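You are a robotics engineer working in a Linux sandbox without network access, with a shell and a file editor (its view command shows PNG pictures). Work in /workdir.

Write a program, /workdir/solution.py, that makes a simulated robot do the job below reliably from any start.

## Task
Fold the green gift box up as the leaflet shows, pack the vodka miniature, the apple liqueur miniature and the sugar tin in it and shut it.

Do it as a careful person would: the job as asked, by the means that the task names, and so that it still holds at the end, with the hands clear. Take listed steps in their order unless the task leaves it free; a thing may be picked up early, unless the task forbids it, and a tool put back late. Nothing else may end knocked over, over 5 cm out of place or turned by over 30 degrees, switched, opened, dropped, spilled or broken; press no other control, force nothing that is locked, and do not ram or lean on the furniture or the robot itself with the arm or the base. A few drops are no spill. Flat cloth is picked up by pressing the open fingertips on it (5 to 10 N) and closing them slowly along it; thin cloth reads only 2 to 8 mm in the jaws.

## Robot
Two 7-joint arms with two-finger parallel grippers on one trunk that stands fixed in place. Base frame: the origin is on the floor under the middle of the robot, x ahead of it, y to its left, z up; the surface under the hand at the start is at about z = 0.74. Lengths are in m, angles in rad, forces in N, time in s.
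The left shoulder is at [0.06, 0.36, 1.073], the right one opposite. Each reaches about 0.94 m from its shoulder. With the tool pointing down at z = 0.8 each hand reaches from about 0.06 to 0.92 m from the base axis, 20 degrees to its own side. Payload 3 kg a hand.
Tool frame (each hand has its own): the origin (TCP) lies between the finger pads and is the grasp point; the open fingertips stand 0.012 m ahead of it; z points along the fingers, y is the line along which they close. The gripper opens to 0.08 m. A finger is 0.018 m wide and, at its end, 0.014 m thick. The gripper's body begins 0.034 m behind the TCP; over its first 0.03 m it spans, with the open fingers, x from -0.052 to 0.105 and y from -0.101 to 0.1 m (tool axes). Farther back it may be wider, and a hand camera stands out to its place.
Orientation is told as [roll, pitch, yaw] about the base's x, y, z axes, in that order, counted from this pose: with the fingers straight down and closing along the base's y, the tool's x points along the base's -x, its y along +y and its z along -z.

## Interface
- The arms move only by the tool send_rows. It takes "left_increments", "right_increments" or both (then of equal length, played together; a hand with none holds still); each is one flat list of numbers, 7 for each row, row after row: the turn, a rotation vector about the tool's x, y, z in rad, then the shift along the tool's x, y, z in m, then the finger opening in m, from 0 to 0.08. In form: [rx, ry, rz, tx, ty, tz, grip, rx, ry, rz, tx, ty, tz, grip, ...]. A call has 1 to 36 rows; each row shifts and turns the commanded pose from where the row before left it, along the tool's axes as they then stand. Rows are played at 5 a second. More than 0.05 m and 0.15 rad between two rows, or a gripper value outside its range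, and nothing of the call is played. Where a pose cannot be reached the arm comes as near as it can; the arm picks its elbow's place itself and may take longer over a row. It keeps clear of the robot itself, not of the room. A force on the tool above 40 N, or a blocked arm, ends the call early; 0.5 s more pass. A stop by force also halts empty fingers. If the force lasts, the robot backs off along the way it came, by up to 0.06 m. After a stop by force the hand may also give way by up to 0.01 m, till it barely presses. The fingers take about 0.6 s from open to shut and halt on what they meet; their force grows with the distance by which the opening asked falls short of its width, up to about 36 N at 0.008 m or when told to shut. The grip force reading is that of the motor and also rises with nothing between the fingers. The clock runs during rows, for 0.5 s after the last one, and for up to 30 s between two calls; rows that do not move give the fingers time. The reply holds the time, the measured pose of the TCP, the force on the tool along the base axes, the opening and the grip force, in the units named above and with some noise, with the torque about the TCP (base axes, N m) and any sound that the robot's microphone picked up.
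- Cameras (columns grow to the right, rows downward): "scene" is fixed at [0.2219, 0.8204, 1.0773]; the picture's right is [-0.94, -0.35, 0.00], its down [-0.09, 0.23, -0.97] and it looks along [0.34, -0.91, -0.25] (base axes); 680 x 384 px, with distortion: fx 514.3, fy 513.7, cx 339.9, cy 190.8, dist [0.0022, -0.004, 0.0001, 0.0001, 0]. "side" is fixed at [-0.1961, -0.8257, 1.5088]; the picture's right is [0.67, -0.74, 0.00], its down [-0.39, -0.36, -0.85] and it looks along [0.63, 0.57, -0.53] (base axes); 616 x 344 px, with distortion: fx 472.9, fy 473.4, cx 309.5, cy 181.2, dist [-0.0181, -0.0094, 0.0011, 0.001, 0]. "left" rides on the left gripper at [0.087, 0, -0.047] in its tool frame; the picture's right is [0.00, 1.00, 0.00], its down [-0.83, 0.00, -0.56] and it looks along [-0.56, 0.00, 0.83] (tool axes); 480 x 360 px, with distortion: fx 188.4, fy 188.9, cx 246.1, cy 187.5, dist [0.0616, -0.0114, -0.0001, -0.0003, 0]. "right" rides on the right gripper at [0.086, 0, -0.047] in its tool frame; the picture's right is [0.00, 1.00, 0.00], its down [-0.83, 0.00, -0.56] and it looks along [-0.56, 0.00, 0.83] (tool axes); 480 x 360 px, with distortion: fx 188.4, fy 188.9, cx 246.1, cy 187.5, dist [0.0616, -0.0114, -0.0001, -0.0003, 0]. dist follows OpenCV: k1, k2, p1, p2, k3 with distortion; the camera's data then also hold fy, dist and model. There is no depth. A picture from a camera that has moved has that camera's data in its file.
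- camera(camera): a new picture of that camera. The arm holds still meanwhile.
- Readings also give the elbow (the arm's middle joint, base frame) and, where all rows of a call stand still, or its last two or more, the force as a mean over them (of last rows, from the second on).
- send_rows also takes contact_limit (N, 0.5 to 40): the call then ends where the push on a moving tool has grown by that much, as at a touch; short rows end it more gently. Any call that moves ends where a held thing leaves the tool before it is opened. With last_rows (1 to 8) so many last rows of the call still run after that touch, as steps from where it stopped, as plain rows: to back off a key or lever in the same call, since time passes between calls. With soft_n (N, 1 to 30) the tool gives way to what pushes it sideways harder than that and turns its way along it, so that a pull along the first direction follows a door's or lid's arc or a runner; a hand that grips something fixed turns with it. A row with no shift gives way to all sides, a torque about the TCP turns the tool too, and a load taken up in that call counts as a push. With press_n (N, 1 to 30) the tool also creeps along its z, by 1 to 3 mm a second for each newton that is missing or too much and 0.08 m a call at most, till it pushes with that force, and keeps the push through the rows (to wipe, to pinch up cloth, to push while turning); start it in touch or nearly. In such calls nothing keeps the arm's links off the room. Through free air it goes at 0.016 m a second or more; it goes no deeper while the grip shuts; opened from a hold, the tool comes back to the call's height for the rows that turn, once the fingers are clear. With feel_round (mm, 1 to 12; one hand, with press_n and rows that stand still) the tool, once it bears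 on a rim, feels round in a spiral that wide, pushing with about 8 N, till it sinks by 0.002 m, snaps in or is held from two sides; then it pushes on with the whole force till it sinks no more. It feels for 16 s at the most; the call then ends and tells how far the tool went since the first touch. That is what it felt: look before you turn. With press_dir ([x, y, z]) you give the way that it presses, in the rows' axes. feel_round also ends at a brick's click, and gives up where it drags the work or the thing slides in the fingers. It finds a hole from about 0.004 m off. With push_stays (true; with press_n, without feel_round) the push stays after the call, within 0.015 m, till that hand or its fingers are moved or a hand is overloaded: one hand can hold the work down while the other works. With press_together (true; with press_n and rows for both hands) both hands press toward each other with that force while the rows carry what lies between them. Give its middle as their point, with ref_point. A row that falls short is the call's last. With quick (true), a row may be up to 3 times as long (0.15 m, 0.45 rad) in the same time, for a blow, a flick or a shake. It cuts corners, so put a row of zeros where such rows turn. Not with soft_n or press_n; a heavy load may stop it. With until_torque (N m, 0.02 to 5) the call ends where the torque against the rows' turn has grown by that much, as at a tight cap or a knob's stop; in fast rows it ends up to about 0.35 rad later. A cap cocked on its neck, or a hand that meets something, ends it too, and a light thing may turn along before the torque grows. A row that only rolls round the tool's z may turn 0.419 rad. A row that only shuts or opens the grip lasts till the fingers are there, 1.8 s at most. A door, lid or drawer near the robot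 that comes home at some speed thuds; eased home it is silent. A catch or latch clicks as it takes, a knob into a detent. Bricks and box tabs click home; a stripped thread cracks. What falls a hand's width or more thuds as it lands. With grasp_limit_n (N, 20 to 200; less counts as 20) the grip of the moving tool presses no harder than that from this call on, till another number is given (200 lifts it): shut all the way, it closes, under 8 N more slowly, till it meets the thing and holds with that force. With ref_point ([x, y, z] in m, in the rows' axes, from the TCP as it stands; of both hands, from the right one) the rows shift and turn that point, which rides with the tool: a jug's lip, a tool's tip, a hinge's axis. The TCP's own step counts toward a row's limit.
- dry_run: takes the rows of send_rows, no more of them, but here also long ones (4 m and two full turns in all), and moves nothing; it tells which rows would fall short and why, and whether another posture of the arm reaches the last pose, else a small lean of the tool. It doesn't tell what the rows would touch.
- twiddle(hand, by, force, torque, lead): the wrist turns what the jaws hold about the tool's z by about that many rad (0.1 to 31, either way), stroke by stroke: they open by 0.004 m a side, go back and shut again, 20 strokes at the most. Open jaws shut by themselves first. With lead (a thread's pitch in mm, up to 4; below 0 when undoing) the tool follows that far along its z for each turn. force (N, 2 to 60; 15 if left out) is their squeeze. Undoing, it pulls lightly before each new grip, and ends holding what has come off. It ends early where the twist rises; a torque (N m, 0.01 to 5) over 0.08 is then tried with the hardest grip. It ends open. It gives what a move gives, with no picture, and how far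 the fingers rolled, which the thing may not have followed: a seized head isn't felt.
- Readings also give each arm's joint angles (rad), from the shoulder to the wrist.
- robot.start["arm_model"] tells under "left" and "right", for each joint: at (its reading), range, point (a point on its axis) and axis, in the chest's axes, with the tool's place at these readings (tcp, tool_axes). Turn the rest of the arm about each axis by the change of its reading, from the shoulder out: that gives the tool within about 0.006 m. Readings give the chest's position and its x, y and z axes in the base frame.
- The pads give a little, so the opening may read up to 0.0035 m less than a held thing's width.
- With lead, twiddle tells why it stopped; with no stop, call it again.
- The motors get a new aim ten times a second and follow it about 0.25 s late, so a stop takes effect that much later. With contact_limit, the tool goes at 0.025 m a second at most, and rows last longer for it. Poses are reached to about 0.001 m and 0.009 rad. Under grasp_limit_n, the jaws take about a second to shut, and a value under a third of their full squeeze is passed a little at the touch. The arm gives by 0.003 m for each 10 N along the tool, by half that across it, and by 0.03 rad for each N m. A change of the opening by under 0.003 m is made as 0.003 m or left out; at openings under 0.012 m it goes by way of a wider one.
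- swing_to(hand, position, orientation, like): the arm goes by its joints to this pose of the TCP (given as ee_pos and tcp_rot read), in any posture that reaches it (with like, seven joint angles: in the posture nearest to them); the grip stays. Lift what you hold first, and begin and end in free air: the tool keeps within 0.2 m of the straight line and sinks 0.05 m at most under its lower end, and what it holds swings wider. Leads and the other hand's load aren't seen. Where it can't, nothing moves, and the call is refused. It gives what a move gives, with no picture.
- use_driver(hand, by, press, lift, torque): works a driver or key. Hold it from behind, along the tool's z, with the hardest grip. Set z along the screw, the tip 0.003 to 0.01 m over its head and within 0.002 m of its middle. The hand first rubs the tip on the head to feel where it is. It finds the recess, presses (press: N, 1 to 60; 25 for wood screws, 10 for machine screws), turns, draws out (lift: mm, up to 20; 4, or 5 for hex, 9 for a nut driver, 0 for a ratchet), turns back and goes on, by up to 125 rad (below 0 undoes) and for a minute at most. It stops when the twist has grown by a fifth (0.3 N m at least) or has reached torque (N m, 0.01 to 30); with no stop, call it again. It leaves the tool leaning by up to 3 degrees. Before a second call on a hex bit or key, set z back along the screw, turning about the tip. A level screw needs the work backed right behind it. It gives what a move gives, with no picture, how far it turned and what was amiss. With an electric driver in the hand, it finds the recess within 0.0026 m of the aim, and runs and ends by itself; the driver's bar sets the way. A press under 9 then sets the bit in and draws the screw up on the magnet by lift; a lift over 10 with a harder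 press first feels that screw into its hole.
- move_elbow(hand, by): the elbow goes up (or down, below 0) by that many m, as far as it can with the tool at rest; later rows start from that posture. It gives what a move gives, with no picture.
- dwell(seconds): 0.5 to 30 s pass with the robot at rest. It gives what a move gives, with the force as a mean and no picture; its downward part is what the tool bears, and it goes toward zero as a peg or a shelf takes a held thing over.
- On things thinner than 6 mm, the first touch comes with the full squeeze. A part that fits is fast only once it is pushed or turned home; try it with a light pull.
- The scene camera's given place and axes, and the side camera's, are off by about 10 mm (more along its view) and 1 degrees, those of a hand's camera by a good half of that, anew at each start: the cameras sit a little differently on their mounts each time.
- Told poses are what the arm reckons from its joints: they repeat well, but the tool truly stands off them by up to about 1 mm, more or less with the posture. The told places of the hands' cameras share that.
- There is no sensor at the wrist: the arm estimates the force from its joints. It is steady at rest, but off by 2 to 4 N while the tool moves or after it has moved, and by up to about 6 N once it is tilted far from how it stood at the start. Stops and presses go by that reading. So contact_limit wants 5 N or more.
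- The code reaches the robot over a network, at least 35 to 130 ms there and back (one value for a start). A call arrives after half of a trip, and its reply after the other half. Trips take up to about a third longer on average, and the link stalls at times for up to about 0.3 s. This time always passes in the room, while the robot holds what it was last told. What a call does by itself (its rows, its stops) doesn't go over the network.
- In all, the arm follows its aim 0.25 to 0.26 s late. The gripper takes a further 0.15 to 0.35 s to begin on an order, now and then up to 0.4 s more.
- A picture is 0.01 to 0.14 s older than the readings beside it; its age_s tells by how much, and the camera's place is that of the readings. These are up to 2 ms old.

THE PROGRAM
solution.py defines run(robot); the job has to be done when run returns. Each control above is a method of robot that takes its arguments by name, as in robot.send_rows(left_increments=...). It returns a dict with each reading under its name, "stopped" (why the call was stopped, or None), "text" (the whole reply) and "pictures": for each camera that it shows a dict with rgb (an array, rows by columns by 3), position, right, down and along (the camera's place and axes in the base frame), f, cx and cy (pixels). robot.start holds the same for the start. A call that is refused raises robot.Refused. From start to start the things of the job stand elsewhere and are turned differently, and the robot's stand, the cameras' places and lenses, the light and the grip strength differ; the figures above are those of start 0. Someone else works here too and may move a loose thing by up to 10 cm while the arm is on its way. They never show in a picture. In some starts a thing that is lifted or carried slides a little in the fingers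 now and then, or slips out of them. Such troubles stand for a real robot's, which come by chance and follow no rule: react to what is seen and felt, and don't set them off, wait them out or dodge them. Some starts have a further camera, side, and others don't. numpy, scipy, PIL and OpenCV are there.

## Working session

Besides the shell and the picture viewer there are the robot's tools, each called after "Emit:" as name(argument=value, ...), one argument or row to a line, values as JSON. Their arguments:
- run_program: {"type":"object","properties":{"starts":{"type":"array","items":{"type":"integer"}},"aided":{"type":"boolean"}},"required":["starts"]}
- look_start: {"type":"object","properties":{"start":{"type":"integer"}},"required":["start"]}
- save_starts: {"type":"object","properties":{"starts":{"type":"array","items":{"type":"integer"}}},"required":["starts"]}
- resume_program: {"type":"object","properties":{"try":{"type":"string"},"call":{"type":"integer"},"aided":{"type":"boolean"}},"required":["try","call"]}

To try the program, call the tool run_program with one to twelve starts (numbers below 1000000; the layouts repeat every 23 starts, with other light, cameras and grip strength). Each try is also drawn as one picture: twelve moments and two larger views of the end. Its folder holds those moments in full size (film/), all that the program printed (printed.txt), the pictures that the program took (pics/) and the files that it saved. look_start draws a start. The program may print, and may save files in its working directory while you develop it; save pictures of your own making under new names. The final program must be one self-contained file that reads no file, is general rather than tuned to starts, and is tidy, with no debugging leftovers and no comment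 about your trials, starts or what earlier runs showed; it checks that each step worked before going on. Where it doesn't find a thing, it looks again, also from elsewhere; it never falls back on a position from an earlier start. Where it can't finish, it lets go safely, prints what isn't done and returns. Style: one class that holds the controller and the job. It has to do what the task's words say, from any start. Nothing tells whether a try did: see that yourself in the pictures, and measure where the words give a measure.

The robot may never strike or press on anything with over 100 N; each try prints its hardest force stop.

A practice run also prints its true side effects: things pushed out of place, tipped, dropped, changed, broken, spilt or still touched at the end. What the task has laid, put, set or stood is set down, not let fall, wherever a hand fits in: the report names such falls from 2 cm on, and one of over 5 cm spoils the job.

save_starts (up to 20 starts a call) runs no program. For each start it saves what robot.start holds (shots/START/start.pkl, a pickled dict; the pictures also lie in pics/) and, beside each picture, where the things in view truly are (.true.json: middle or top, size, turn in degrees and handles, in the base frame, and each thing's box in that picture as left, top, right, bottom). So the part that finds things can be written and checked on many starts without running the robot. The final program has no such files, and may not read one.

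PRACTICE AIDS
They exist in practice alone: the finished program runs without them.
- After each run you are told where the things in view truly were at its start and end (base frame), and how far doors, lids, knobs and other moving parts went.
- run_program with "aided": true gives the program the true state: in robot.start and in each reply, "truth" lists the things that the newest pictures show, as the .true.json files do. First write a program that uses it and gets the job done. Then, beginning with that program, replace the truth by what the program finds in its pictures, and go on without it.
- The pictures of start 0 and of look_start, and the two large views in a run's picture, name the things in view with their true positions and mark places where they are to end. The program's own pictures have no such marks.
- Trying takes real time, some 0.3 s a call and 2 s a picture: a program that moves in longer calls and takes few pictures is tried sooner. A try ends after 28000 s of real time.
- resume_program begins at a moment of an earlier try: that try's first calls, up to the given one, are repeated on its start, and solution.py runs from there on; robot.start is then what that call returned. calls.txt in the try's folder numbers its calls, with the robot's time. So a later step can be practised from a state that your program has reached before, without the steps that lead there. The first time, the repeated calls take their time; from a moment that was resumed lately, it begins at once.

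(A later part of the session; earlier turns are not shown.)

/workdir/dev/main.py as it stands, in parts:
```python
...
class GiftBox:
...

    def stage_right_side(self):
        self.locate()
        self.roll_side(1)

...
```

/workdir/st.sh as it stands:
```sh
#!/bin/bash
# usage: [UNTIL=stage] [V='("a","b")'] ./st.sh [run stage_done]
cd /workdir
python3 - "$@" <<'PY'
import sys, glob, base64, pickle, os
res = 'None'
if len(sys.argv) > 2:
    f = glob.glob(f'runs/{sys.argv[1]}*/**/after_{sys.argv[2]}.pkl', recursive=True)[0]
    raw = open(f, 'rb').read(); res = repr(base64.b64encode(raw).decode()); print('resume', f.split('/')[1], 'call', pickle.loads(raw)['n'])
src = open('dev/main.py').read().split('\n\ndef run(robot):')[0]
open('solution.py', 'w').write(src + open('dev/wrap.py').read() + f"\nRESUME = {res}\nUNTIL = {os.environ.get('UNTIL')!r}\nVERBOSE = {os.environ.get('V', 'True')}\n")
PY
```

```bash
cd /workdir && cat > dev/lay.py <<'E'
import json,glob,numpy as np,pickle
def truth(n):
    t={}
    for f in glob.glob(f'/workdir/shots/{n}/pics/*.true.json'):
        for x in json.load(open(f))['things']: t[x['name'].replace('green gift box ','')]=x
    return t
if __name__=='__main__':
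  for n in range(23):
    t=truth(n); b=t['green gift box']; c=np.array(b['centre'][:2])*1e3; a=np.radians(b['yaw']); R=np.array([[np.cos(a),np.sin(a)],[-np.sin(a),np.cos(a)]])
    st=pickle.load(open(f'/workdir/shots/{n}/start.pkl','rb'))
    print(n,c.round().astype(int),round(b['yaw']),*[f"{k[0]}{np.round(np.array(t[k]['centre'][:2])*1e3).astype(int)}" for k in('vodka miniature','apple liqueur miniature','sugar tin') if k in t],'cam',np.round(st['pictures']['scene']['position'],2),'side' if 'side' in st['pictures'] else '', [k for k in t if not any(w in k for w in('wall','ear','lid','tuck','mini','tin','box','inside'))])
E
python3 dev/lay.py; V='("zz",)' ./st.sh; python3 dev/fake.py 6 15 18 7 | cut -c1-130 | grep -v "reach err 0 near (1[0-9]"
```

```text
0 [609  87] 177 v[ 418 -301] a[ 411 -168] s[715 314] cam [0.22 0.82 1.08] side []
1 [481  28] -110 v[ 439 -273] a[ 665 -228] s[600 350] cam [ 0.19 -0.81  1.07] side []
2 [470  23] -105 v[ 373 -278] a[ 631 -281] s[729 198] cam [ 0.38 -0.93  1.07] side []
3 [ 383 -113] -93 v[ 303 -418] a[ 514 -389] s[583  87] cam [0.11 0.93 1.39] side []
4 [407 105] -87 v[ 429 -182] a[ 607 -109] s[519 509] cam [0.12 0.98 1.11] side []
5 [471 147] -79 v[ 660 -153] a[690 -38] s[605 422] cam [0.21 0.84 1.15] side []
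6 [564 -11] -76 v[ 470 -333] a[ 737 -268] s[526 300] cam [ 0.09 -0.76  1.11] side []
7 [503 148] -110 v[ 533 -243] a[ 635 -138] s[699 362] cam [0.02 0.71 1.19] side []
8 [449  73] -112 v[ 423 -274] a[ 623 -238] s[699 236] cam [0.51 1.18 1.1 ] side []
9 [415 116] -86 v[ 359 -191] a[ 572 -144] s[734 337] cam [ 0.2  -0.73  1.07] side []
10 [568  20] -27 v[ 467 -190] a[ 612 -195] s[572 376] cam [0.01 0.8  1.06] side []
11 [403 173] -111 v[ 317 -129] a[ 438 -104] s[524 457] cam [0.25 0.98 1.12] side []
12 [398 -53] -109 v[ 390 -344] a[ 567 -289] s[635 282] cam [0.24 0.75 1.25] side []
13 [520  38] -85 v[ 398 -221] a[ 674 -240] s[620 308] cam [0.56 0.85 1.24] side []
14 [471  -9] -106 v[ 424 -320] a[ 605 -276] s[470 304] cam [ 0.38 -1.25  1.29] side []
15 [491  72] -87 v[ 456 -221] a[ 648 -145] s[750 375] cam [0.13 0.82 1.21] side []
16 [479 112] -75 v[741 -74] a[ 506 -212] s[622 403] cam [ 0.24 -0.68  1.06] side []
17 [382 106] -65 v[ 371 -211] a[ 575 -121] s[700 385] cam [ 0.27 -0.77  1.2 ] side []
18 [527  11] -107 v[ 395 -251] a[ 617 -219] s[645 323] cam [ 0.22 -0.83  1.11] side []
19 [466 109] -51 v[ 515 -160] a[ 651 -108] s[596 414] cam [ 0.59 -0.79  1.06] side []
20 [554 -59] 70 v[ 599 -337] a[ 338 -180] s[750 105] cam [ 0.24 -0.82  1.05] side []
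21 [533 -91] -124 v[ 319 -316] a[ 455 -368] s[716 215] cam [ 0.18 -0.93  1.12] side []
22 [477  67] -93 v[ 439 -247] a[ 673 -192] s[775 191] cam [ 0.16 -0.69  1.16] side []Traceback (most recent call last):
  File "/workdir/dev/fake.py", line 57, in <module>
    with contextlib.redirect_stdout(out): m.run(f)
                                          ~~~~~^^^
  File "/workdir/solution.py", line 638, in run
    getattr(c, 'stage_' + n)()
    ~~~~~~~~~~~~~~~~~~~~~~~~^^
  File "/workdir/solution.py", line 529, in stage_back
    self.raise_back()
    ~~~~~~~~~~~~~~~^^
  File "/workdir/solution.py", line 345, in raise_back
    start = self.fold['back']
            ~~~~~~~~~^^^^^^^^
KeyError: 'back'
```

```bash
cd /workdir && sed -i "s/start = self.fold\['back'\]/start = self.fold.get('back', 0)/" dev/main.py && python3 - <<'E'
s=open('/workdir/dev/main.py').read()
s=s.replace("""    def stage_right_side(self):
""","""    def stage_right_side(self):
        self.headroom = 170
""")
open('/workdir/dev/main.py','w').write(s)
E
V='("front","back ear","back rests","lean","free","slip","wing","tuck","lid (71","lid free","end")' ./st.sh
```

```text
(no output)
```

Emit:
run_program(
  starts=[15,13,9,6],
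  aided=true,
)

```text
start 15: the program ran to its end; ended at 623 s after 344 calls; force stops 0; side effects: none; picture: runs/052_start15/film.png
truly, at the start (base frame, m): green gift box middle [0.491, 0.072, 0.741], turned -87.0 degrees; vodka miniature middle [0.456, -0.221, 0.75], turned -141.0 degrees; green gift box inside top [0.495, 0.072, 0.743], turned -87.0 degrees; apple liqueur miniature middle [0.648, -0.145, 0.75], turned 180.0 degrees; sugar tin middle [0.75, 0.375, 0.749], turned 60.0 degrees; green gift box left wall top middle [0.481, 0.241, 0.741], turned to 0.0 degrees (shut 90.0, open 0.0); green gift box left inner wall middle [0.478, 0.275, 0.741], turned to 0.0 degrees (shut 90.0, open 0.0); green gift box left outer wall middle [0.483, 0.206, 0.741], turned to 0.0 degrees (shut 90.0, open 0.0); green gift box left front ear middle [0.392, 0.193, 0.741], turned to -0.0 degrees (shut 90.0, open 0.0); green gift box left back ear middle [0.575, 0.204, 0.741], turned to 0.0 degrees (shut 90.0, open 0.0); green gift box right inner wall middle [0.503, -0.132, 0.741], turned to 0.0 degrees (shut 90.0, open 0.0); green gift box right wall top middle [0.501, -0.098, 0.741], turned to 0.0 degrees (shut 90.0, open 0.0); green gift box right back ear middle [0.59, -0.05, 0.741], turned to 0.0 degrees (shut 90.0, open 0.0); green gift box right outer wall middle [0.499, -0.063, 0.741], turned to 0.0 degrees (shut 90.0, open 0.0); green gift box left lid wing middle [0.669, 0.198, 0.741], turned to 0.0 degrees (shut 90.0, open 0.0); green gift box front wall middle [0.398, 0.066, 0.741], turned to 0.0 degrees (shut 90.0, open 0.0)
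truly, at the end (base frame, m): green gift box middle [0.517, 0.072, 0.741], turned -91.0 degrees; vodka miniature middle [0.519, 0.121, 0.753], turned -91.0 degrees; green gift box inside top [0.521, 0.071, 0.743], turned -91.0 degrees; apple liqueur miniature middle [0.52, 0.022, 0.753], turned 88.0 degrees; sugar tin middle [0.516, 0.071, 0.752], turned 59.0 degrees; green gift box lid middle [0.517, 0.072, 0.802], turned to 91.0 degrees (shut 90.0, open 0.0); green gift box front wall middle [0.455, 0.073, 0.773], turned to 89.2 degrees (shut 90.0, open 0.0); green gift box tuck flap middle [0.458, 0.073, 0.772], turned to 88.6 degrees (shut 90.0, open 0.0); green gift box right wall top middle [0.515, -0.029, 0.805], turned to 80.1 degrees (shut 90.0, open 0.0); green gift box right lid wing middle [0.515, -0.02, 0.779], turned to 91.1 degrees (shut 90.0, open 0.0); green gift box right front ear middle [0.48, -0.028, 0.772], turned to 89.5 degrees (shut 90.0, open 0.0); green gift box left wall top middle [0.519, 0.172, 0.805], turned to 81.3 degrees (shut 90.0, open 0.0); green gift box right inner wall middle [0.515, -0.025, 0.775], turned to 99.1 degrees (shut 90.0, open 0.0); green gift box right outer wall middle [0.515, -0.032, 0.773], turned to 89.6 degrees (shut 90.0, open 0.0); green gift box left lid wing middle [0.519, 0.163, 0.779], turned to 92.4 degrees (shut 90.0, open 0.0); green gift box back wall middle [0.578, 0.07, 0.773], turned to 91.2 degrees (shut 90.0, open 0.0)
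truly, parts that move: green gift box left wall top turns from 90 (shut) to 0 (open) degrees: 0 at the start, -1.6 to 99.5 on the way, 81.3 at the end; green gift box left inner wall turns from 90 (shut) to 0 (open) degrees: 0 at the start, -1.1 to 112.8 on the way, 98 at the end; green gift box left outer wall turns from 90 (shut) to 0 (open) degrees: 0 at the start, -7 to 90.4 on the way, 89.6 at the end; green gift box left front ear turns from 90 (shut) to 0 (open) degrees: -0 at the start, -18.9 to 146.8 on the way, 89.5 at the end; green gift box left back ear turns from 90 (shut) to 0 (open) degrees: 0 at the start, 0 to 146.8 on the way, 89.6 at the end; green gift box right inner wall turns from 90 (shut) to 0 (open) degrees: 0 at the start, -1 to 110.8 on the way, 99.1 at the end; green gift box right wall top turns from 90 (shut) to 0 (open) degrees: 0 at the start, -1.5 to 99.3 on the way, 80.1 at the end; green gift box right back ear turns from 90 (shut) to 0 (open) degrees: 0 at the start, 0 to 145.9 on the way, 89.6 at the end
[0 1 1]
#56 front ear held: box[0 1 2] rfe=146.6 | l w=2.9 F=[ 1  1 -3] r w=0.0 F=[1 0 0]
#60 front ear: box[0 1 2] rfe=86.6 | l w=2.9 F=[ 1  1 -3] r w=0.0 F=[0 1 1]
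== right_flaps done at call 68, t=128.0
#87 back ear held: box[0 1 2] lbe=146.7 ro=26.7 rt=7.4 | l w=0.0 F=[ 2  3 -1] r w=2.9 F=[ 1 -1  2]
#91 back ear: box[0 1 2] lbe=86.6 | l w=0.0 F=[ 2  3 -2] r w=2.9 F=[ 0 -2  0]
#97 front ear held: box[0 1 2] lfe=146.4 | l w=0.0 F=[ 1  3 -1] r w=2.9 F=[ 1 -1  1]
#101 front ear: box[0 1 2] lfe=86.4 | l w=0.0 F=[ 3  4 -1] r w=2.9 F=[ 0 -1  1]
== left_flaps done at call 101, t=184.3
#127 back rests: box[0 0 2] B=25.5 ri=3.4 | l w=29.8 F=[ 1  1 -1] r w=2.9 F=[-1 -1  0]
== back done at call 132, t=242.8
#150 lean 1: box[-1  0  1] lbe=65.3 rfe=89.6 rbe=89.6 ro=90.0 rt=69.2 ri=110.8 | l w=2.9 F=[0 1 4] r w=9.2 F=[-1 -1  5]
#154 lean -8: box[0 0 2] rt=79.5 ri=100.8 | l w=2.9 F=[1 2 3] r w=10.7 F=[1 0 5] heard: click, click
#159 free: box[0 0 2] ri=99.5 | l w=2.9 F=[1 2 2] r w=39.6 F=[ 0 -1  1]
== right_side done at call 159, t=277.0
#197 lean 1: box[ 0 -1  2] lfe=89.7 lbe=89.7 lo=90.1 lt=67.1 li=112.8 | l w=9.1 F=[1 3 3] r w=2.9 F=[ 1 -1  1]
#201 lean -8: box[ 0 -1  2] lt=77.8 li=102.5 | l w=10.7 F=[-1  3  6] r w=2.9 F=[ 0  0 -2]
#205 lean 1: box[ 0 -1  2] lt=75.7 li=104.5 | l w=9.4 F=[1 3 3] r w=2.9 F=[ 1 -2  2]
#209 lean -8: box[0 0 2] lt=81.1 li=99.3 | l w=10.7 F=[-2  3  1] r w=2.9 F=[ 0 -2  0] heard: click, click
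#214 free: box[1 0 2] li=98.0 lw=-1.4 | l w=39.6 F=[-2  1 -1] r w=2.9 F=[ 0 -1 -1]
== left_side done at call 214, t=358.1
== pack done at call 259, t=459.6
#274 wing held: box[-1 -1  2] B=89.2 tuck=1.9 lid=-3.0 rw=153.9 | l w=2.9 F=[-2  4  0] r w=0.0 F=[ 0 -1 -2]
#278 wing: box[0 2 1] tuck=0.2 lid=-1.4 rw=91.2 | l w=2.9 F=[0 3 0] r w=0.0 F=[-2  0 -1]
#299 wing held: box[ 1 -2  2] tuck=1.7 lid=-3.0 lw=156.0 | l w=0.0 F=[ 2  5 -2] r w=2.9 F=[2 0 2]
#303 wing: box[0 2 2] tuck=-0.2 lid=-1.2 lw=92.4 | l w=0.0 F=[ 4  6 -1] r w=2.9 F=[0 1 0]
== wings done at call 303, t=546.1
#313 tuck held: box[2 9 1] tuck=95.4 lid=1.9 | l w=69.9 F=[1 6 4] r w=2.9 F=[ 1 -1 -2]
#319 tuck: box[2 9 1] B=90.0 tuck=55.2 | l w=69.9 F=[2 7 3] r w=39.9 F=[ 1 -2 -1]
== tuck done at call 319, t=582.9
#329 lid (71, 112): box[1 2 1] tuck=110.8 lid=66.9 | l w=70.1 F=[3 7 3] r w=40.8 F=[ 2 -5  2]
#337 lid free: box[1 0 1] B=91.2 tuck=88.6 lid=91.0 | l w=69.8 F=[3 5 1] r w=60.1 F=[-1 -1 -1]
#344 end: box[1 0 1]  | l w=69.9 F=[ 0  2 -2] r w=60.1 F=[2 0 0]
== lid done at call 344, t=623.0

start 13: the program ran to its end; ended at 229 s after 131 calls; force stops 0; side effects: none; picture: runs/052_start13/film.png
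truly, at the start (base frame, m): green gift box middle [0.52, 0.038, 0.741], turned -85.0 degrees; vodka miniature middle [0.398, -0.221, 0.75], turned 159.0 degrees; green gift box inside top [0.524, 0.039, 0.743], turned -85.0 degrees; apple liqueur miniature middle [0.674, -0.24, 0.75], turned 70.0 degrees; sugar tin middle [0.62, 0.308, 0.749], turned 48.0 degrees; green gift box left back ear middle [0.6, 0.174, 0.741], turned to 0.0 degrees (shut 90.0, open 0.0); green gift box left outer wall middle [0.508, 0.173, 0.741], turned to 0.0 degrees (shut 90.0, open 0.0); green gift box left wall top middle [0.504, 0.207, 0.741], turned to 0.0 degrees (shut 90.0, open 0.0); green gift box left inner wall middle [0.501, 0.241, 0.741], turned to 0.0 degrees (shut 90.0, open 0.0); green gift box left lid wing middle [0.694, 0.17, 0.741], turned to 0.0 degrees (shut 90.0, open 0.0); green gift box back wall middle [0.613, 0.047, 0.741], turned to -0.0 degrees (shut 90.0, open 0.0); green gift box lid middle [0.704, 0.055, 0.741], turned to -0.0 degrees (shut 90.0, open 0.0); green gift box left front ear middle [0.417, 0.157, 0.741], turned to -0.0 degrees (shut 90.0, open 0.0); green gift box right inner wall middle [0.539, -0.165, 0.741], turned to 0.0 degrees (shut 90.0, open 0.0); green gift box right wall top middle [0.536, -0.131, 0.741], turned to 0.0 degrees (shut 90.0, open 0.0); green gift box front wall middle [0.428, 0.03, 0.741], turned to 0.0 degrees (shut 90.0, open 0.0)
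truly, at the end (base frame, m): green gift box middle [0.523, 0.038, 0.742], turned -84.0 degrees; vodka miniature middle [0.398, -0.221, 0.75], turned 159.0 degrees; green gift box inside top [0.527, 0.038, 0.743], turned -84.0 degrees; apple liqueur miniature middle [0.674, -0.24, 0.75], turned 70.0 degrees; sugar tin middle [0.62, 0.308, 0.749], turned 48.0 degrees; green gift box right front ear middle [0.445, -0.098, 0.742], turned to 0.0 degrees (shut 90.0, open 0.0); green gift box left back ear middle [0.602, 0.173, 0.742], turned to 0.0 degrees (shut 90.0, open 0.0); green gift box left lid wing middle [0.696, 0.171, 0.742], turned to 0.0 degrees (shut 90.0, open 0.0); green gift box front wall middle [0.431, 0.029, 0.742], turned to 0.0 degrees (shut 90.0, open 0.0); green gift box right outer wall middle [0.537, -0.097, 0.742], turned to 0.0 degrees (shut 90.0, open 0.0); green gift box right wall top middle [0.54, -0.131, 0.742], turned to -0.0 degrees (shut 90.0, open 0.0); green gift box back wall middle [0.616, 0.047, 0.742], turned to -0.0 degrees (shut 90.0, open 0.0); green gift box lid middle [0.707, 0.056, 0.741], turned to 0.0 degrees (shut 90.0, open 0.0); green gift box left outer wall middle [0.51, 0.172, 0.742], turned to 0.0 degrees (shut 90.0, open 0.0); green gift box right inner wall middle [0.543, -0.166, 0.742], turned to -0.0 degrees (shut 90.0, open 0.0); green gift box left wall top middle [0.507, 0.207, 0.742], turned to -0.0 degrees (shut 90.0, open 0.0)
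truly, parts that move: green gift box left back ear turns from 90 (shut) to 0 (open) degrees: 0 at the start, 0 to 0 on the way, 0 at the end; green gift box left outer wall turns from 90 (shut) to 0 (open) degrees: 0 at the start, 0 to 0 on the way, 0 at the end; green gift box left wall top turns from 90 (shut) to 0 (open) degrees: 0 at the start, 0 to 0 on the way, -0 at the end; green gift box left inner wall turns from 90 (shut) to 0 (open) degrees: 0 at the start, 0 to 0 on the way, -0 at the end; green gift box left lid wing turns from 90 (shut) to 0 (open) degrees: 0 at the start, 0 to 0 on the way, 0 at the end; green gift box back wall turns from 90 (shut) to 0 (open) degrees: -0 at the start, -0 to -0 on the way, -0 at the end; green gift box lid turns from 90 (shut) to 0 (open) degrees: -0 at the start, -0 to -0 on the way, 0 at the end; green gift box left front ear turns from 90 (shut) to 0 (open) degrees: -0 at the start, -0 to -0 on the way, 0 at the end
#19 front held: box[0 4 2]  | l w=80.0 F=[-1 -1 14] r w=76.0 F=[ 0  0 -2]
#24 front: box[0 3 2]  | l w=80.0 F=[0 0 0] r w=76.0 F=[ 1  1 -1]
== front done at call 24, t=49.1
#46 back ear held: box[0 0 2]  | l w=0.0 F=[1 0 1] r w=0.0 F=[-1 -2 -2]
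#50 back ear: box[0 0 2]  | l w=0.0 F=[0 0 2] r w=0.0 F=[-1  0 -3]
#56 front ear held: box[0 0 2]  | l w=0.0 F=[0 0 1] r w=0.0 F=[-2  0 -1]
#60 front ear: box[0 0 2]  | l w=0.0 F=[0 0 1] r w=0.0 F=[-1  0 -3]
== right_flaps done at call 68, t=125.8
#87 back ear held: box[0 0 2]  | l w=0.0 F=[ 1 -1  2] r w=0.0 F=[-1  0 -2]
#91 back ear: box[0 0 2]  | l w=0.0 F=[0 0 1] r w=0.0 F=[ 1 -1 -3]
#97 front ear held: box[0 0 2]  | l w=0.0 F=[0 0 0] r w=0.0 F=[ 1  0 -1]
#101 front ear: box[0 0 2]  | l w=0.0 F=[ 1 -2  0] r w=0.0 F=[ 0  0 -1]
== left_flaps done at call 101, t=182.4
#127 back rests: box[0 0 2]  | l w=30.0 F=[ 1 -1 -1] r w=0.0 F=[ 1  0 -1]
TROUBLE a pose was out of reach  [0.2, 1.37, 0.06, 0.55, 0.27, 2.1, 0.36] [-0.25, 0.7, 0.85, 2.23, -0.96, 0.63, -0.36]
#131 trouble: box[0 0 2]  | l w=30.0 F=[ 1  0 -1] r w=0.0 F=[ 1  0 -1]

start 9: the program ran to its end; ended at 15 s after 11 calls; force stops 1, the hardest at 40 N; side effects: gift box is still touched; picture: runs/052_start9/film.png
truly, at the start (base frame, m): green gift box middle [0.415, 0.116, 0.741], turned -86.0 degrees; vodka miniature middle [0.359, -0.191, 0.75], turned 85.0 degrees; green gift box inside top [0.419, 0.116, 0.743], turned -86.0 degrees; apple liqueur miniature middle [0.572, -0.144, 0.75], turned 51.0 degrees; sugar tin middle [0.734, 0.337, 0.749], turned 168.0 degrees; green gift box left lid wing middle [0.592, 0.244, 0.741], turned to 0.0 degrees (shut 90.0, open 0.0); green gift box left back ear middle [0.498, 0.249, 0.741], turned to 0.0 degrees (shut 90.0, open 0.0); gift box leaflet middle [0.858, -0.023, 0.873], turned -96.0 degrees; green gift box lid middle [0.599, 0.129, 0.741], turned to -0.0 degrees (shut 90.0, open 0.0); green gift box back wall middle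 [0.508, 0.122, 0.741], turned to -0.0 degrees (shut 90.0, open 0.0); green gift box left outer wall middle [0.406, 0.25, 0.741], turned to 0.0 degrees (shut 90.0, open 0.0); green gift box left wall top middle [0.403, 0.285, 0.741], turned to 0.0 degrees (shut 90.0, open 0.0); green gift box right lid wing middle [0.609, 0.014, 0.741], turned to 0.0 degrees (shut 90.0, open 0.0); green gift box left inner wall middle [0.401, 0.319, 0.741], turned to 0.0 degrees (shut 90.0, open 0.0); green gift box tuck flap middle [0.687, 0.135, 0.741], turned to -0.0 degrees (shut 90.0, open 0.0); green gift box right back ear middle [0.516, -0.005, 0.741], turned to 0.0 degrees (shut 90.0, open 0.0)
truly, at the end (base frame, m): green gift box middle [0.418, 0.116, 0.741], turned -86.0 degrees; vodka miniature middle [0.359, -0.191, 0.75], turned 85.0 degrees; green gift box inside top [0.422, 0.116, 0.743], turned -86.0 degrees; apple liqueur miniature middle [0.572, -0.144, 0.75], turned 51.0 degrees; sugar tin middle [0.734, 0.337, 0.749], turned 168.0 degrees; green gift box back wall middle [0.511, 0.123, 0.741], turned to -0.0 degrees (shut 90.0, open 0.0); green gift box front wall middle [0.325, 0.109, 0.742], turned to 0.0 degrees (shut 90.0, open 0.0); green gift box left back ear middle [0.5, 0.249, 0.742], turned to 0.0 degrees (shut 90.0, open 0.0); green gift box left outer wall middle [0.408, 0.25, 0.742], turned to 0.0 degrees (shut 90.0, open 0.0); green gift box lid middle [0.602, 0.129, 0.742], turned to 0.0 degrees (shut 90.0, open 0.0); green gift box right front ear middle [0.336, -0.018, 0.742], turned to 0.0 degrees (shut 90.0, open 0.0); green gift box left wall top middle [0.405, 0.285, 0.742], turned to 0.0 degrees (shut 90.0, open 0.0); green gift box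 left lid wing middle [0.594, 0.245, 0.742], turned to 0.0 degrees (shut 90.0, open 0.0); green gift box right back ear middle [0.519, -0.005, 0.742], turned to 0.0 degrees (shut 90.0, open 0.0); green gift box right outer wall middle [0.428, -0.019, 0.742], turned to 0.0 degrees (shut 90.0, open 0.0); green gift box left front ear middle [0.317, 0.236, 0.742], turned to 0.0 degrees (shut 90.0, open 0.0)
truly, parts that move: green gift box left lid wing turns from 90 (shut) to 0 (open) degrees: 0 at the start, 0 to 0 on the way, 0 at the end; green gift box left back ear turns from 90 (shut) to 0 (open) degrees: 0 at the start, 0 to 0 on the way, 0 at the end; green gift box lid turns from 90 (shut) to 0 (open) degrees: -0 at the start, -0 to -0 on the way, 0 at the end; green gift box back wall turns from 90 (shut) to 0 (open) degrees: -0 at the start, -0 to -0 on the way, -0 at the end; green gift box left outer wall turns from 90 (shut) to 0 (open) degrees: 0 at the start, 0 to 0 on the way, 0 at the end; green gift box left wall top turns from 90 (shut) to 0 (open) degrees: 0 at the start, 0 to 0 on the way, 0 at the end; green gift box right lid wing turns from 90 (shut) to 0 (open) degrees: 0 at the start, 0 to 0 on the way, 0 at the end; green gift box left inner wall turns from 90 (shut) to 0 (open) degrees: 0 at the start, 0 to 0 on the way, 0 at the end
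TROUBLE stopped in row 8 (left hand): the force on the tool passed its limit at 40 N (the readings are from after the stop); the commanded pose is now the measured one  [-0.47, 0.7, 0.78, 2.37, -1.13, 0.52, -0.26] [0.31, 0.67, 0.71, 2.36, -1.07, 0.48, 0.28]
#11 trouble: box[0 3 1]  | l w=80.1 F=[0 0 0] r w=75.9 F=[0 2 1]

start 6: the program ran to its end; ended at 608 s after 383 calls; force stops 1, the hardest at 51 N; side effects: gift box flap is still touched; gift box left roll is still touched; picture: runs/052_start6/film.png
truly, at the start (base frame, m): green gift box middle [0.564, -0.011, 0.741], turned -76.0 degrees; vodka miniature middle [0.47, -0.333, 0.75], turned -119.0 degrees; green gift box inside top [0.568, -0.01, 0.743], turned -76.0 degrees; apple liqueur miniature middle [0.737, -0.268, 0.75], turned -115.0 degrees; sugar tin middle [0.526, 0.3, 0.749], turned 44.0 degrees; green gift box left wall top middle [0.524, 0.154, 0.741], turned to 0.0 degrees (shut 90.0, open 0.0); green gift box left inner wall middle [0.516, 0.187, 0.741], turned to 0.0 degrees (shut 90.0, open 0.0); green gift box left outer wall middle [0.533, 0.12, 0.741], turned to 0.0 degrees (shut 90.0, open 0.0); green gift box left front ear middle [0.445, 0.091, 0.741], turned to -0.0 degrees (shut 90.0, open 0.0); green gift box left back ear middle [0.624, 0.134, 0.741], turned to 0.0 degrees (shut 90.0, open 0.0); green gift box right inner wall middle [0.612, -0.21, 0.741], turned to 0.0 degrees (shut 90.0, open 0.0); green gift box right front ear middle [0.505, -0.157, 0.741], turned to -0.0 degrees (shut 90.0, open 0.0); green gift box right wall top middle [0.604, -0.177, 0.741], turned to 0.0 degrees (shut 90.0, open 0.0); green gift box right outer wall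 middle [0.596, -0.143, 0.741], turned to 0.0 degrees (shut 90.0, open 0.0); green gift box front wall middle [0.474, -0.033, 0.741], turned to 0.0 degrees (shut 90.0, open 0.0); green gift box left lid wing middle [0.717, 0.144, 0.741], turned to 0.0 degrees (shut 90.0, open 0.0)
truly, at the end (base frame, m): green gift box middle [0.556, -0.017, 0.741], turned -74.0 degrees; vodka miniature middle [0.542, 0.03, 0.753], turned -74.0 degrees; green gift box inside top [0.56, -0.016, 0.743], turned -74.0 degrees; apple liqueur miniature middle [0.571, -0.063, 0.753], turned -74.0 degrees; sugar tin middle [0.554, -0.019, 0.752], turned 61.0 degrees; green gift box left wall top middle [0.529, 0.079, 0.806], turned to 73.4 degrees (shut 90.0, open 0.0); green gift box tuck flap middle [0.582, -0.01, 0.933], turned to 60.7 degrees (shut 90.0, open 0.0); green gift box left outer wall middle [0.528, 0.082, 0.773], turned to 89.7 degrees (shut 90.0, open 0.0); green gift box left inner wall middle [0.53, 0.075, 0.775], turned to 105.7 degrees (shut 90.0, open 0.0); green gift box left back ear middle [0.565, 0.089, 0.775], turned to 89.5 degrees (shut 90.0, open 0.0); green gift box left front ear middle [0.492, 0.068, 0.775], turned to 89.5 degrees (shut 90.0, open 0.0); green gift box left lid wing middle [0.567, 0.08, 0.861], turned to 92.4 degrees (shut 90.0, open 0.0); green gift box lid middle [0.615, -0.001, 0.864], turned to 13.9 degrees (shut 90.0, open 0.0); green gift box right lid wing middle [0.618, -0.095, 0.861], turned to 91.0 degrees (shut 90.0, open 0.0); green gift box back wall middle [0.619, 0.001, 0.773], turned to 83.5 degrees (shut 90.0, open 0.0); green gift box front wall middle [0.494, -0.035, 0.773], turned to 83.5 degrees (shut 90.0, open 0.0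)
truly, parts that move: green gift box left wall top turns from 90 (shut) to 0 (open) degrees: 0 at the start, -1.6 to 95.2 on the way, 73.4 at the end; green gift box left inner wall turns from 90 (shut) to 0 (open) degrees: 0 at the start, -1.1 to 119.7 on the way, 105.7 at the end; green gift box left outer wall turns from 90 (shut) to 0 (open) degrees: 0 at the start, -8.1 to 90.4 on the way, 89.7 at the end; green gift box left front ear turns from 90 (shut) to 0 (open) degrees: -0 at the start, -16.8 to 146.1 on the way, 89.5 at the end; green gift box left back ear turns from 90 (shut) to 0 (open) degrees: 0 at the start, 0 to 145.3 on the way, 89.5 at the end; green gift box right inner wall turns from 90 (shut) to 0 (open) degrees: 0 at the start, -0.8 to 117.6 on the way, 102.9 at the end; green gift box right front ear turns from 90 (shut) to 0 (open) degrees: -0 at the start, -16.8 to 145.3 on the way, 89.6 at the end; green gift box right wall top turns from 90 (shut) to 0 (open) degrees: 0 at the start, -1.2 to 98.5 on the way, 76.3 at the end
 F=[1 1 3]
#178 lean -8: box[0 0 2] rt=73.9 ri=106.3 | l w=2.9 F=[-2 -1  5] r w=10.4 F=[ 1 -1  2]
#182 lean 1: box[0 1 1] rt=64.3 ri=115.5 | l w=2.9 F=[-2 -1  5] r w=9.1 F=[ 1 -1  6]
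#186 lean -8: box[0 0 2] rt=74.4 ri=105.8 | l w=2.9 F=[-2 -1  3] r w=10.7 F=[ 2 -1  2]
#191 free: box[0 0 1] ri=104.2 | l w=2.9 F=[-1  0  5] r w=39.5 F=[ 0 -1 -2]
== right_side done at call 191, t=287.2
#229 lean 1: box[ 2 -1  2] lfe=89.9 lbe=90.0 lo=90.4 lt=59.9 li=119.7 rt=76.2 ri=102.9 | l w=8.8 F=[-2  2  7] r w=2.9 F=[ 2 -2 -1]
#233 lean -8: box[1 0 2] lt=70.2 li=109.9 | l w=10.4 F=[0 3 4] r w=2.9 F=[ 1 -3 -2]
#237 lean 1: box[1 0 2] lt=60.5 li=119.1 | l w=8.8 F=[-2  1  4] r w=2.9 F=[ 1 -2 -2]
#241 lean -8: box[1 0 2] lt=70.6 li=109.4 | l w=10.4 F=[-4  3  5] r w=2.9 F=[ 4 -2 -3]
#245 lean 1: box[ 1 -1  2] lt=60.9 li=118.7 | l w=8.8 F=[-2 -1  6] r w=2.9 F=[ 2 -2 -4]
#249 lean -8: box[1 0 1] lt=71.2 li=108.9 | l w=10.4 F=[-3  3  4] r w=2.9 F=[ 3 -3 -2]
#253 lean 1: box[ 1 -1  2] lt=61.3 li=118.3 | l w=9.1 F=[-3 -1  6] r w=2.9 F=[ 2 -3 -1]
#257 lean -8: box[1 0 2] lt=71.5 li=108.6 | l w=10.4 F=[-2  2  0] r w=2.9 F=[ 2 -3  0]
#261 lean 1: box[ 1 -1  2] lt=61.6 li=118.1 | l w=9.1 F=[-4  0  8] r w=2.9 F=[ 3 -3  1]
#265 lean -8: box[ 1 -1  2] lt=71.6 li=108.5 | l w=10.4 F=[-2  1  4] r w=2.9 F=[ 2 -4  0]
#270 free: box[0 0 2] lo=89.8 li=107.4 | l w=40.6 F=[0 0 0] r w=2.9 F=[-1 -3  1]
== left_side done at call 270, t=381.0
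== pack done at call 315, t=484.6
#330 wing held: box[ -2 -12   2] B=83.3 tuck=3.9 lid=0.9 rw=154.0 | l w=2.9 F=[-1  0 -1] r w=0.0 F=[ 0 -1  2]
#334 wing: box[ 0 -8  2] tuck=2.3 lid=2.4 lt=72.2 rw=91.1 | l w=2.9 F=[-2  2 -1] r w=0.0 F=[-2 -2 -1]
#355 wing held: box[  2 -12   2] tuck=4.1 lid=0.8 li=106.8 lw=156.1 | l w=0.0 F=[-3 -4  0] r w=2.9 F=[ 2  0 -2]
#359 wing: box[ 1 -9  2] tuck=2.5 lid=2.3 lw=92.5 | l w=0.0 F=[-1 -5  1] r w=2.9 F=[-2  0 -1]
== wings done at call 359, t=566.8
#369 tuck held: box[ 2 -3  2] F=83.5 tuck=97.1 lid=4.7 lt=72.9 li=106.1 | l w=70.5 F=[-2 -1  6] r w=2.9 F=[ 1 -2  3]
#375 tuck: box[ 2 -4  1] tuck=56.2 lid=1.2 | l w=70.5 F=[-1 -2  5] r w=39.8 F=[-1  0 -1]
== tuck done at call 375, t=602.0
TROUBLE stopped in row 7 (right hand): the force on the tool passed its limit at 51 N (the readings are from after the stop); the commanded pose is now the measured one  [-1.01, 1.4, 1.14, 2.28, -1.7, 0.47, -0.06] [0.28, 0.64, 0.32, 1.47, -0.08, 1.44, -1.25]
#383 trouble: box[ 0 -1  2] tuck=61.1 lid=13.6 | l w=70.2 F=[-1 -3  2] r w=39.5 F=[ 0 -3  9]
```

```bash
cd /workdir && ls && ls dev
```

```text
__pycache__
dev
mk.sh
pics
runs
shots
solution.py
st.sh
start0
v
e1.py
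e10.py
e11.py
e12.py
e13.py
e14.py
e15.py
e16.py
e17.py
e18.py
e19.py
e2.py
e20.py
e3.py
e4.py
e5.py
e6.py
e7.py
e8.py
e9.py
fake.py
geo.py
lay.py
lib0.py
main.py
main_v1.py
main_v2.py
p1.py
p2.py
rect_hand.py
tools.py
wrap.py
```

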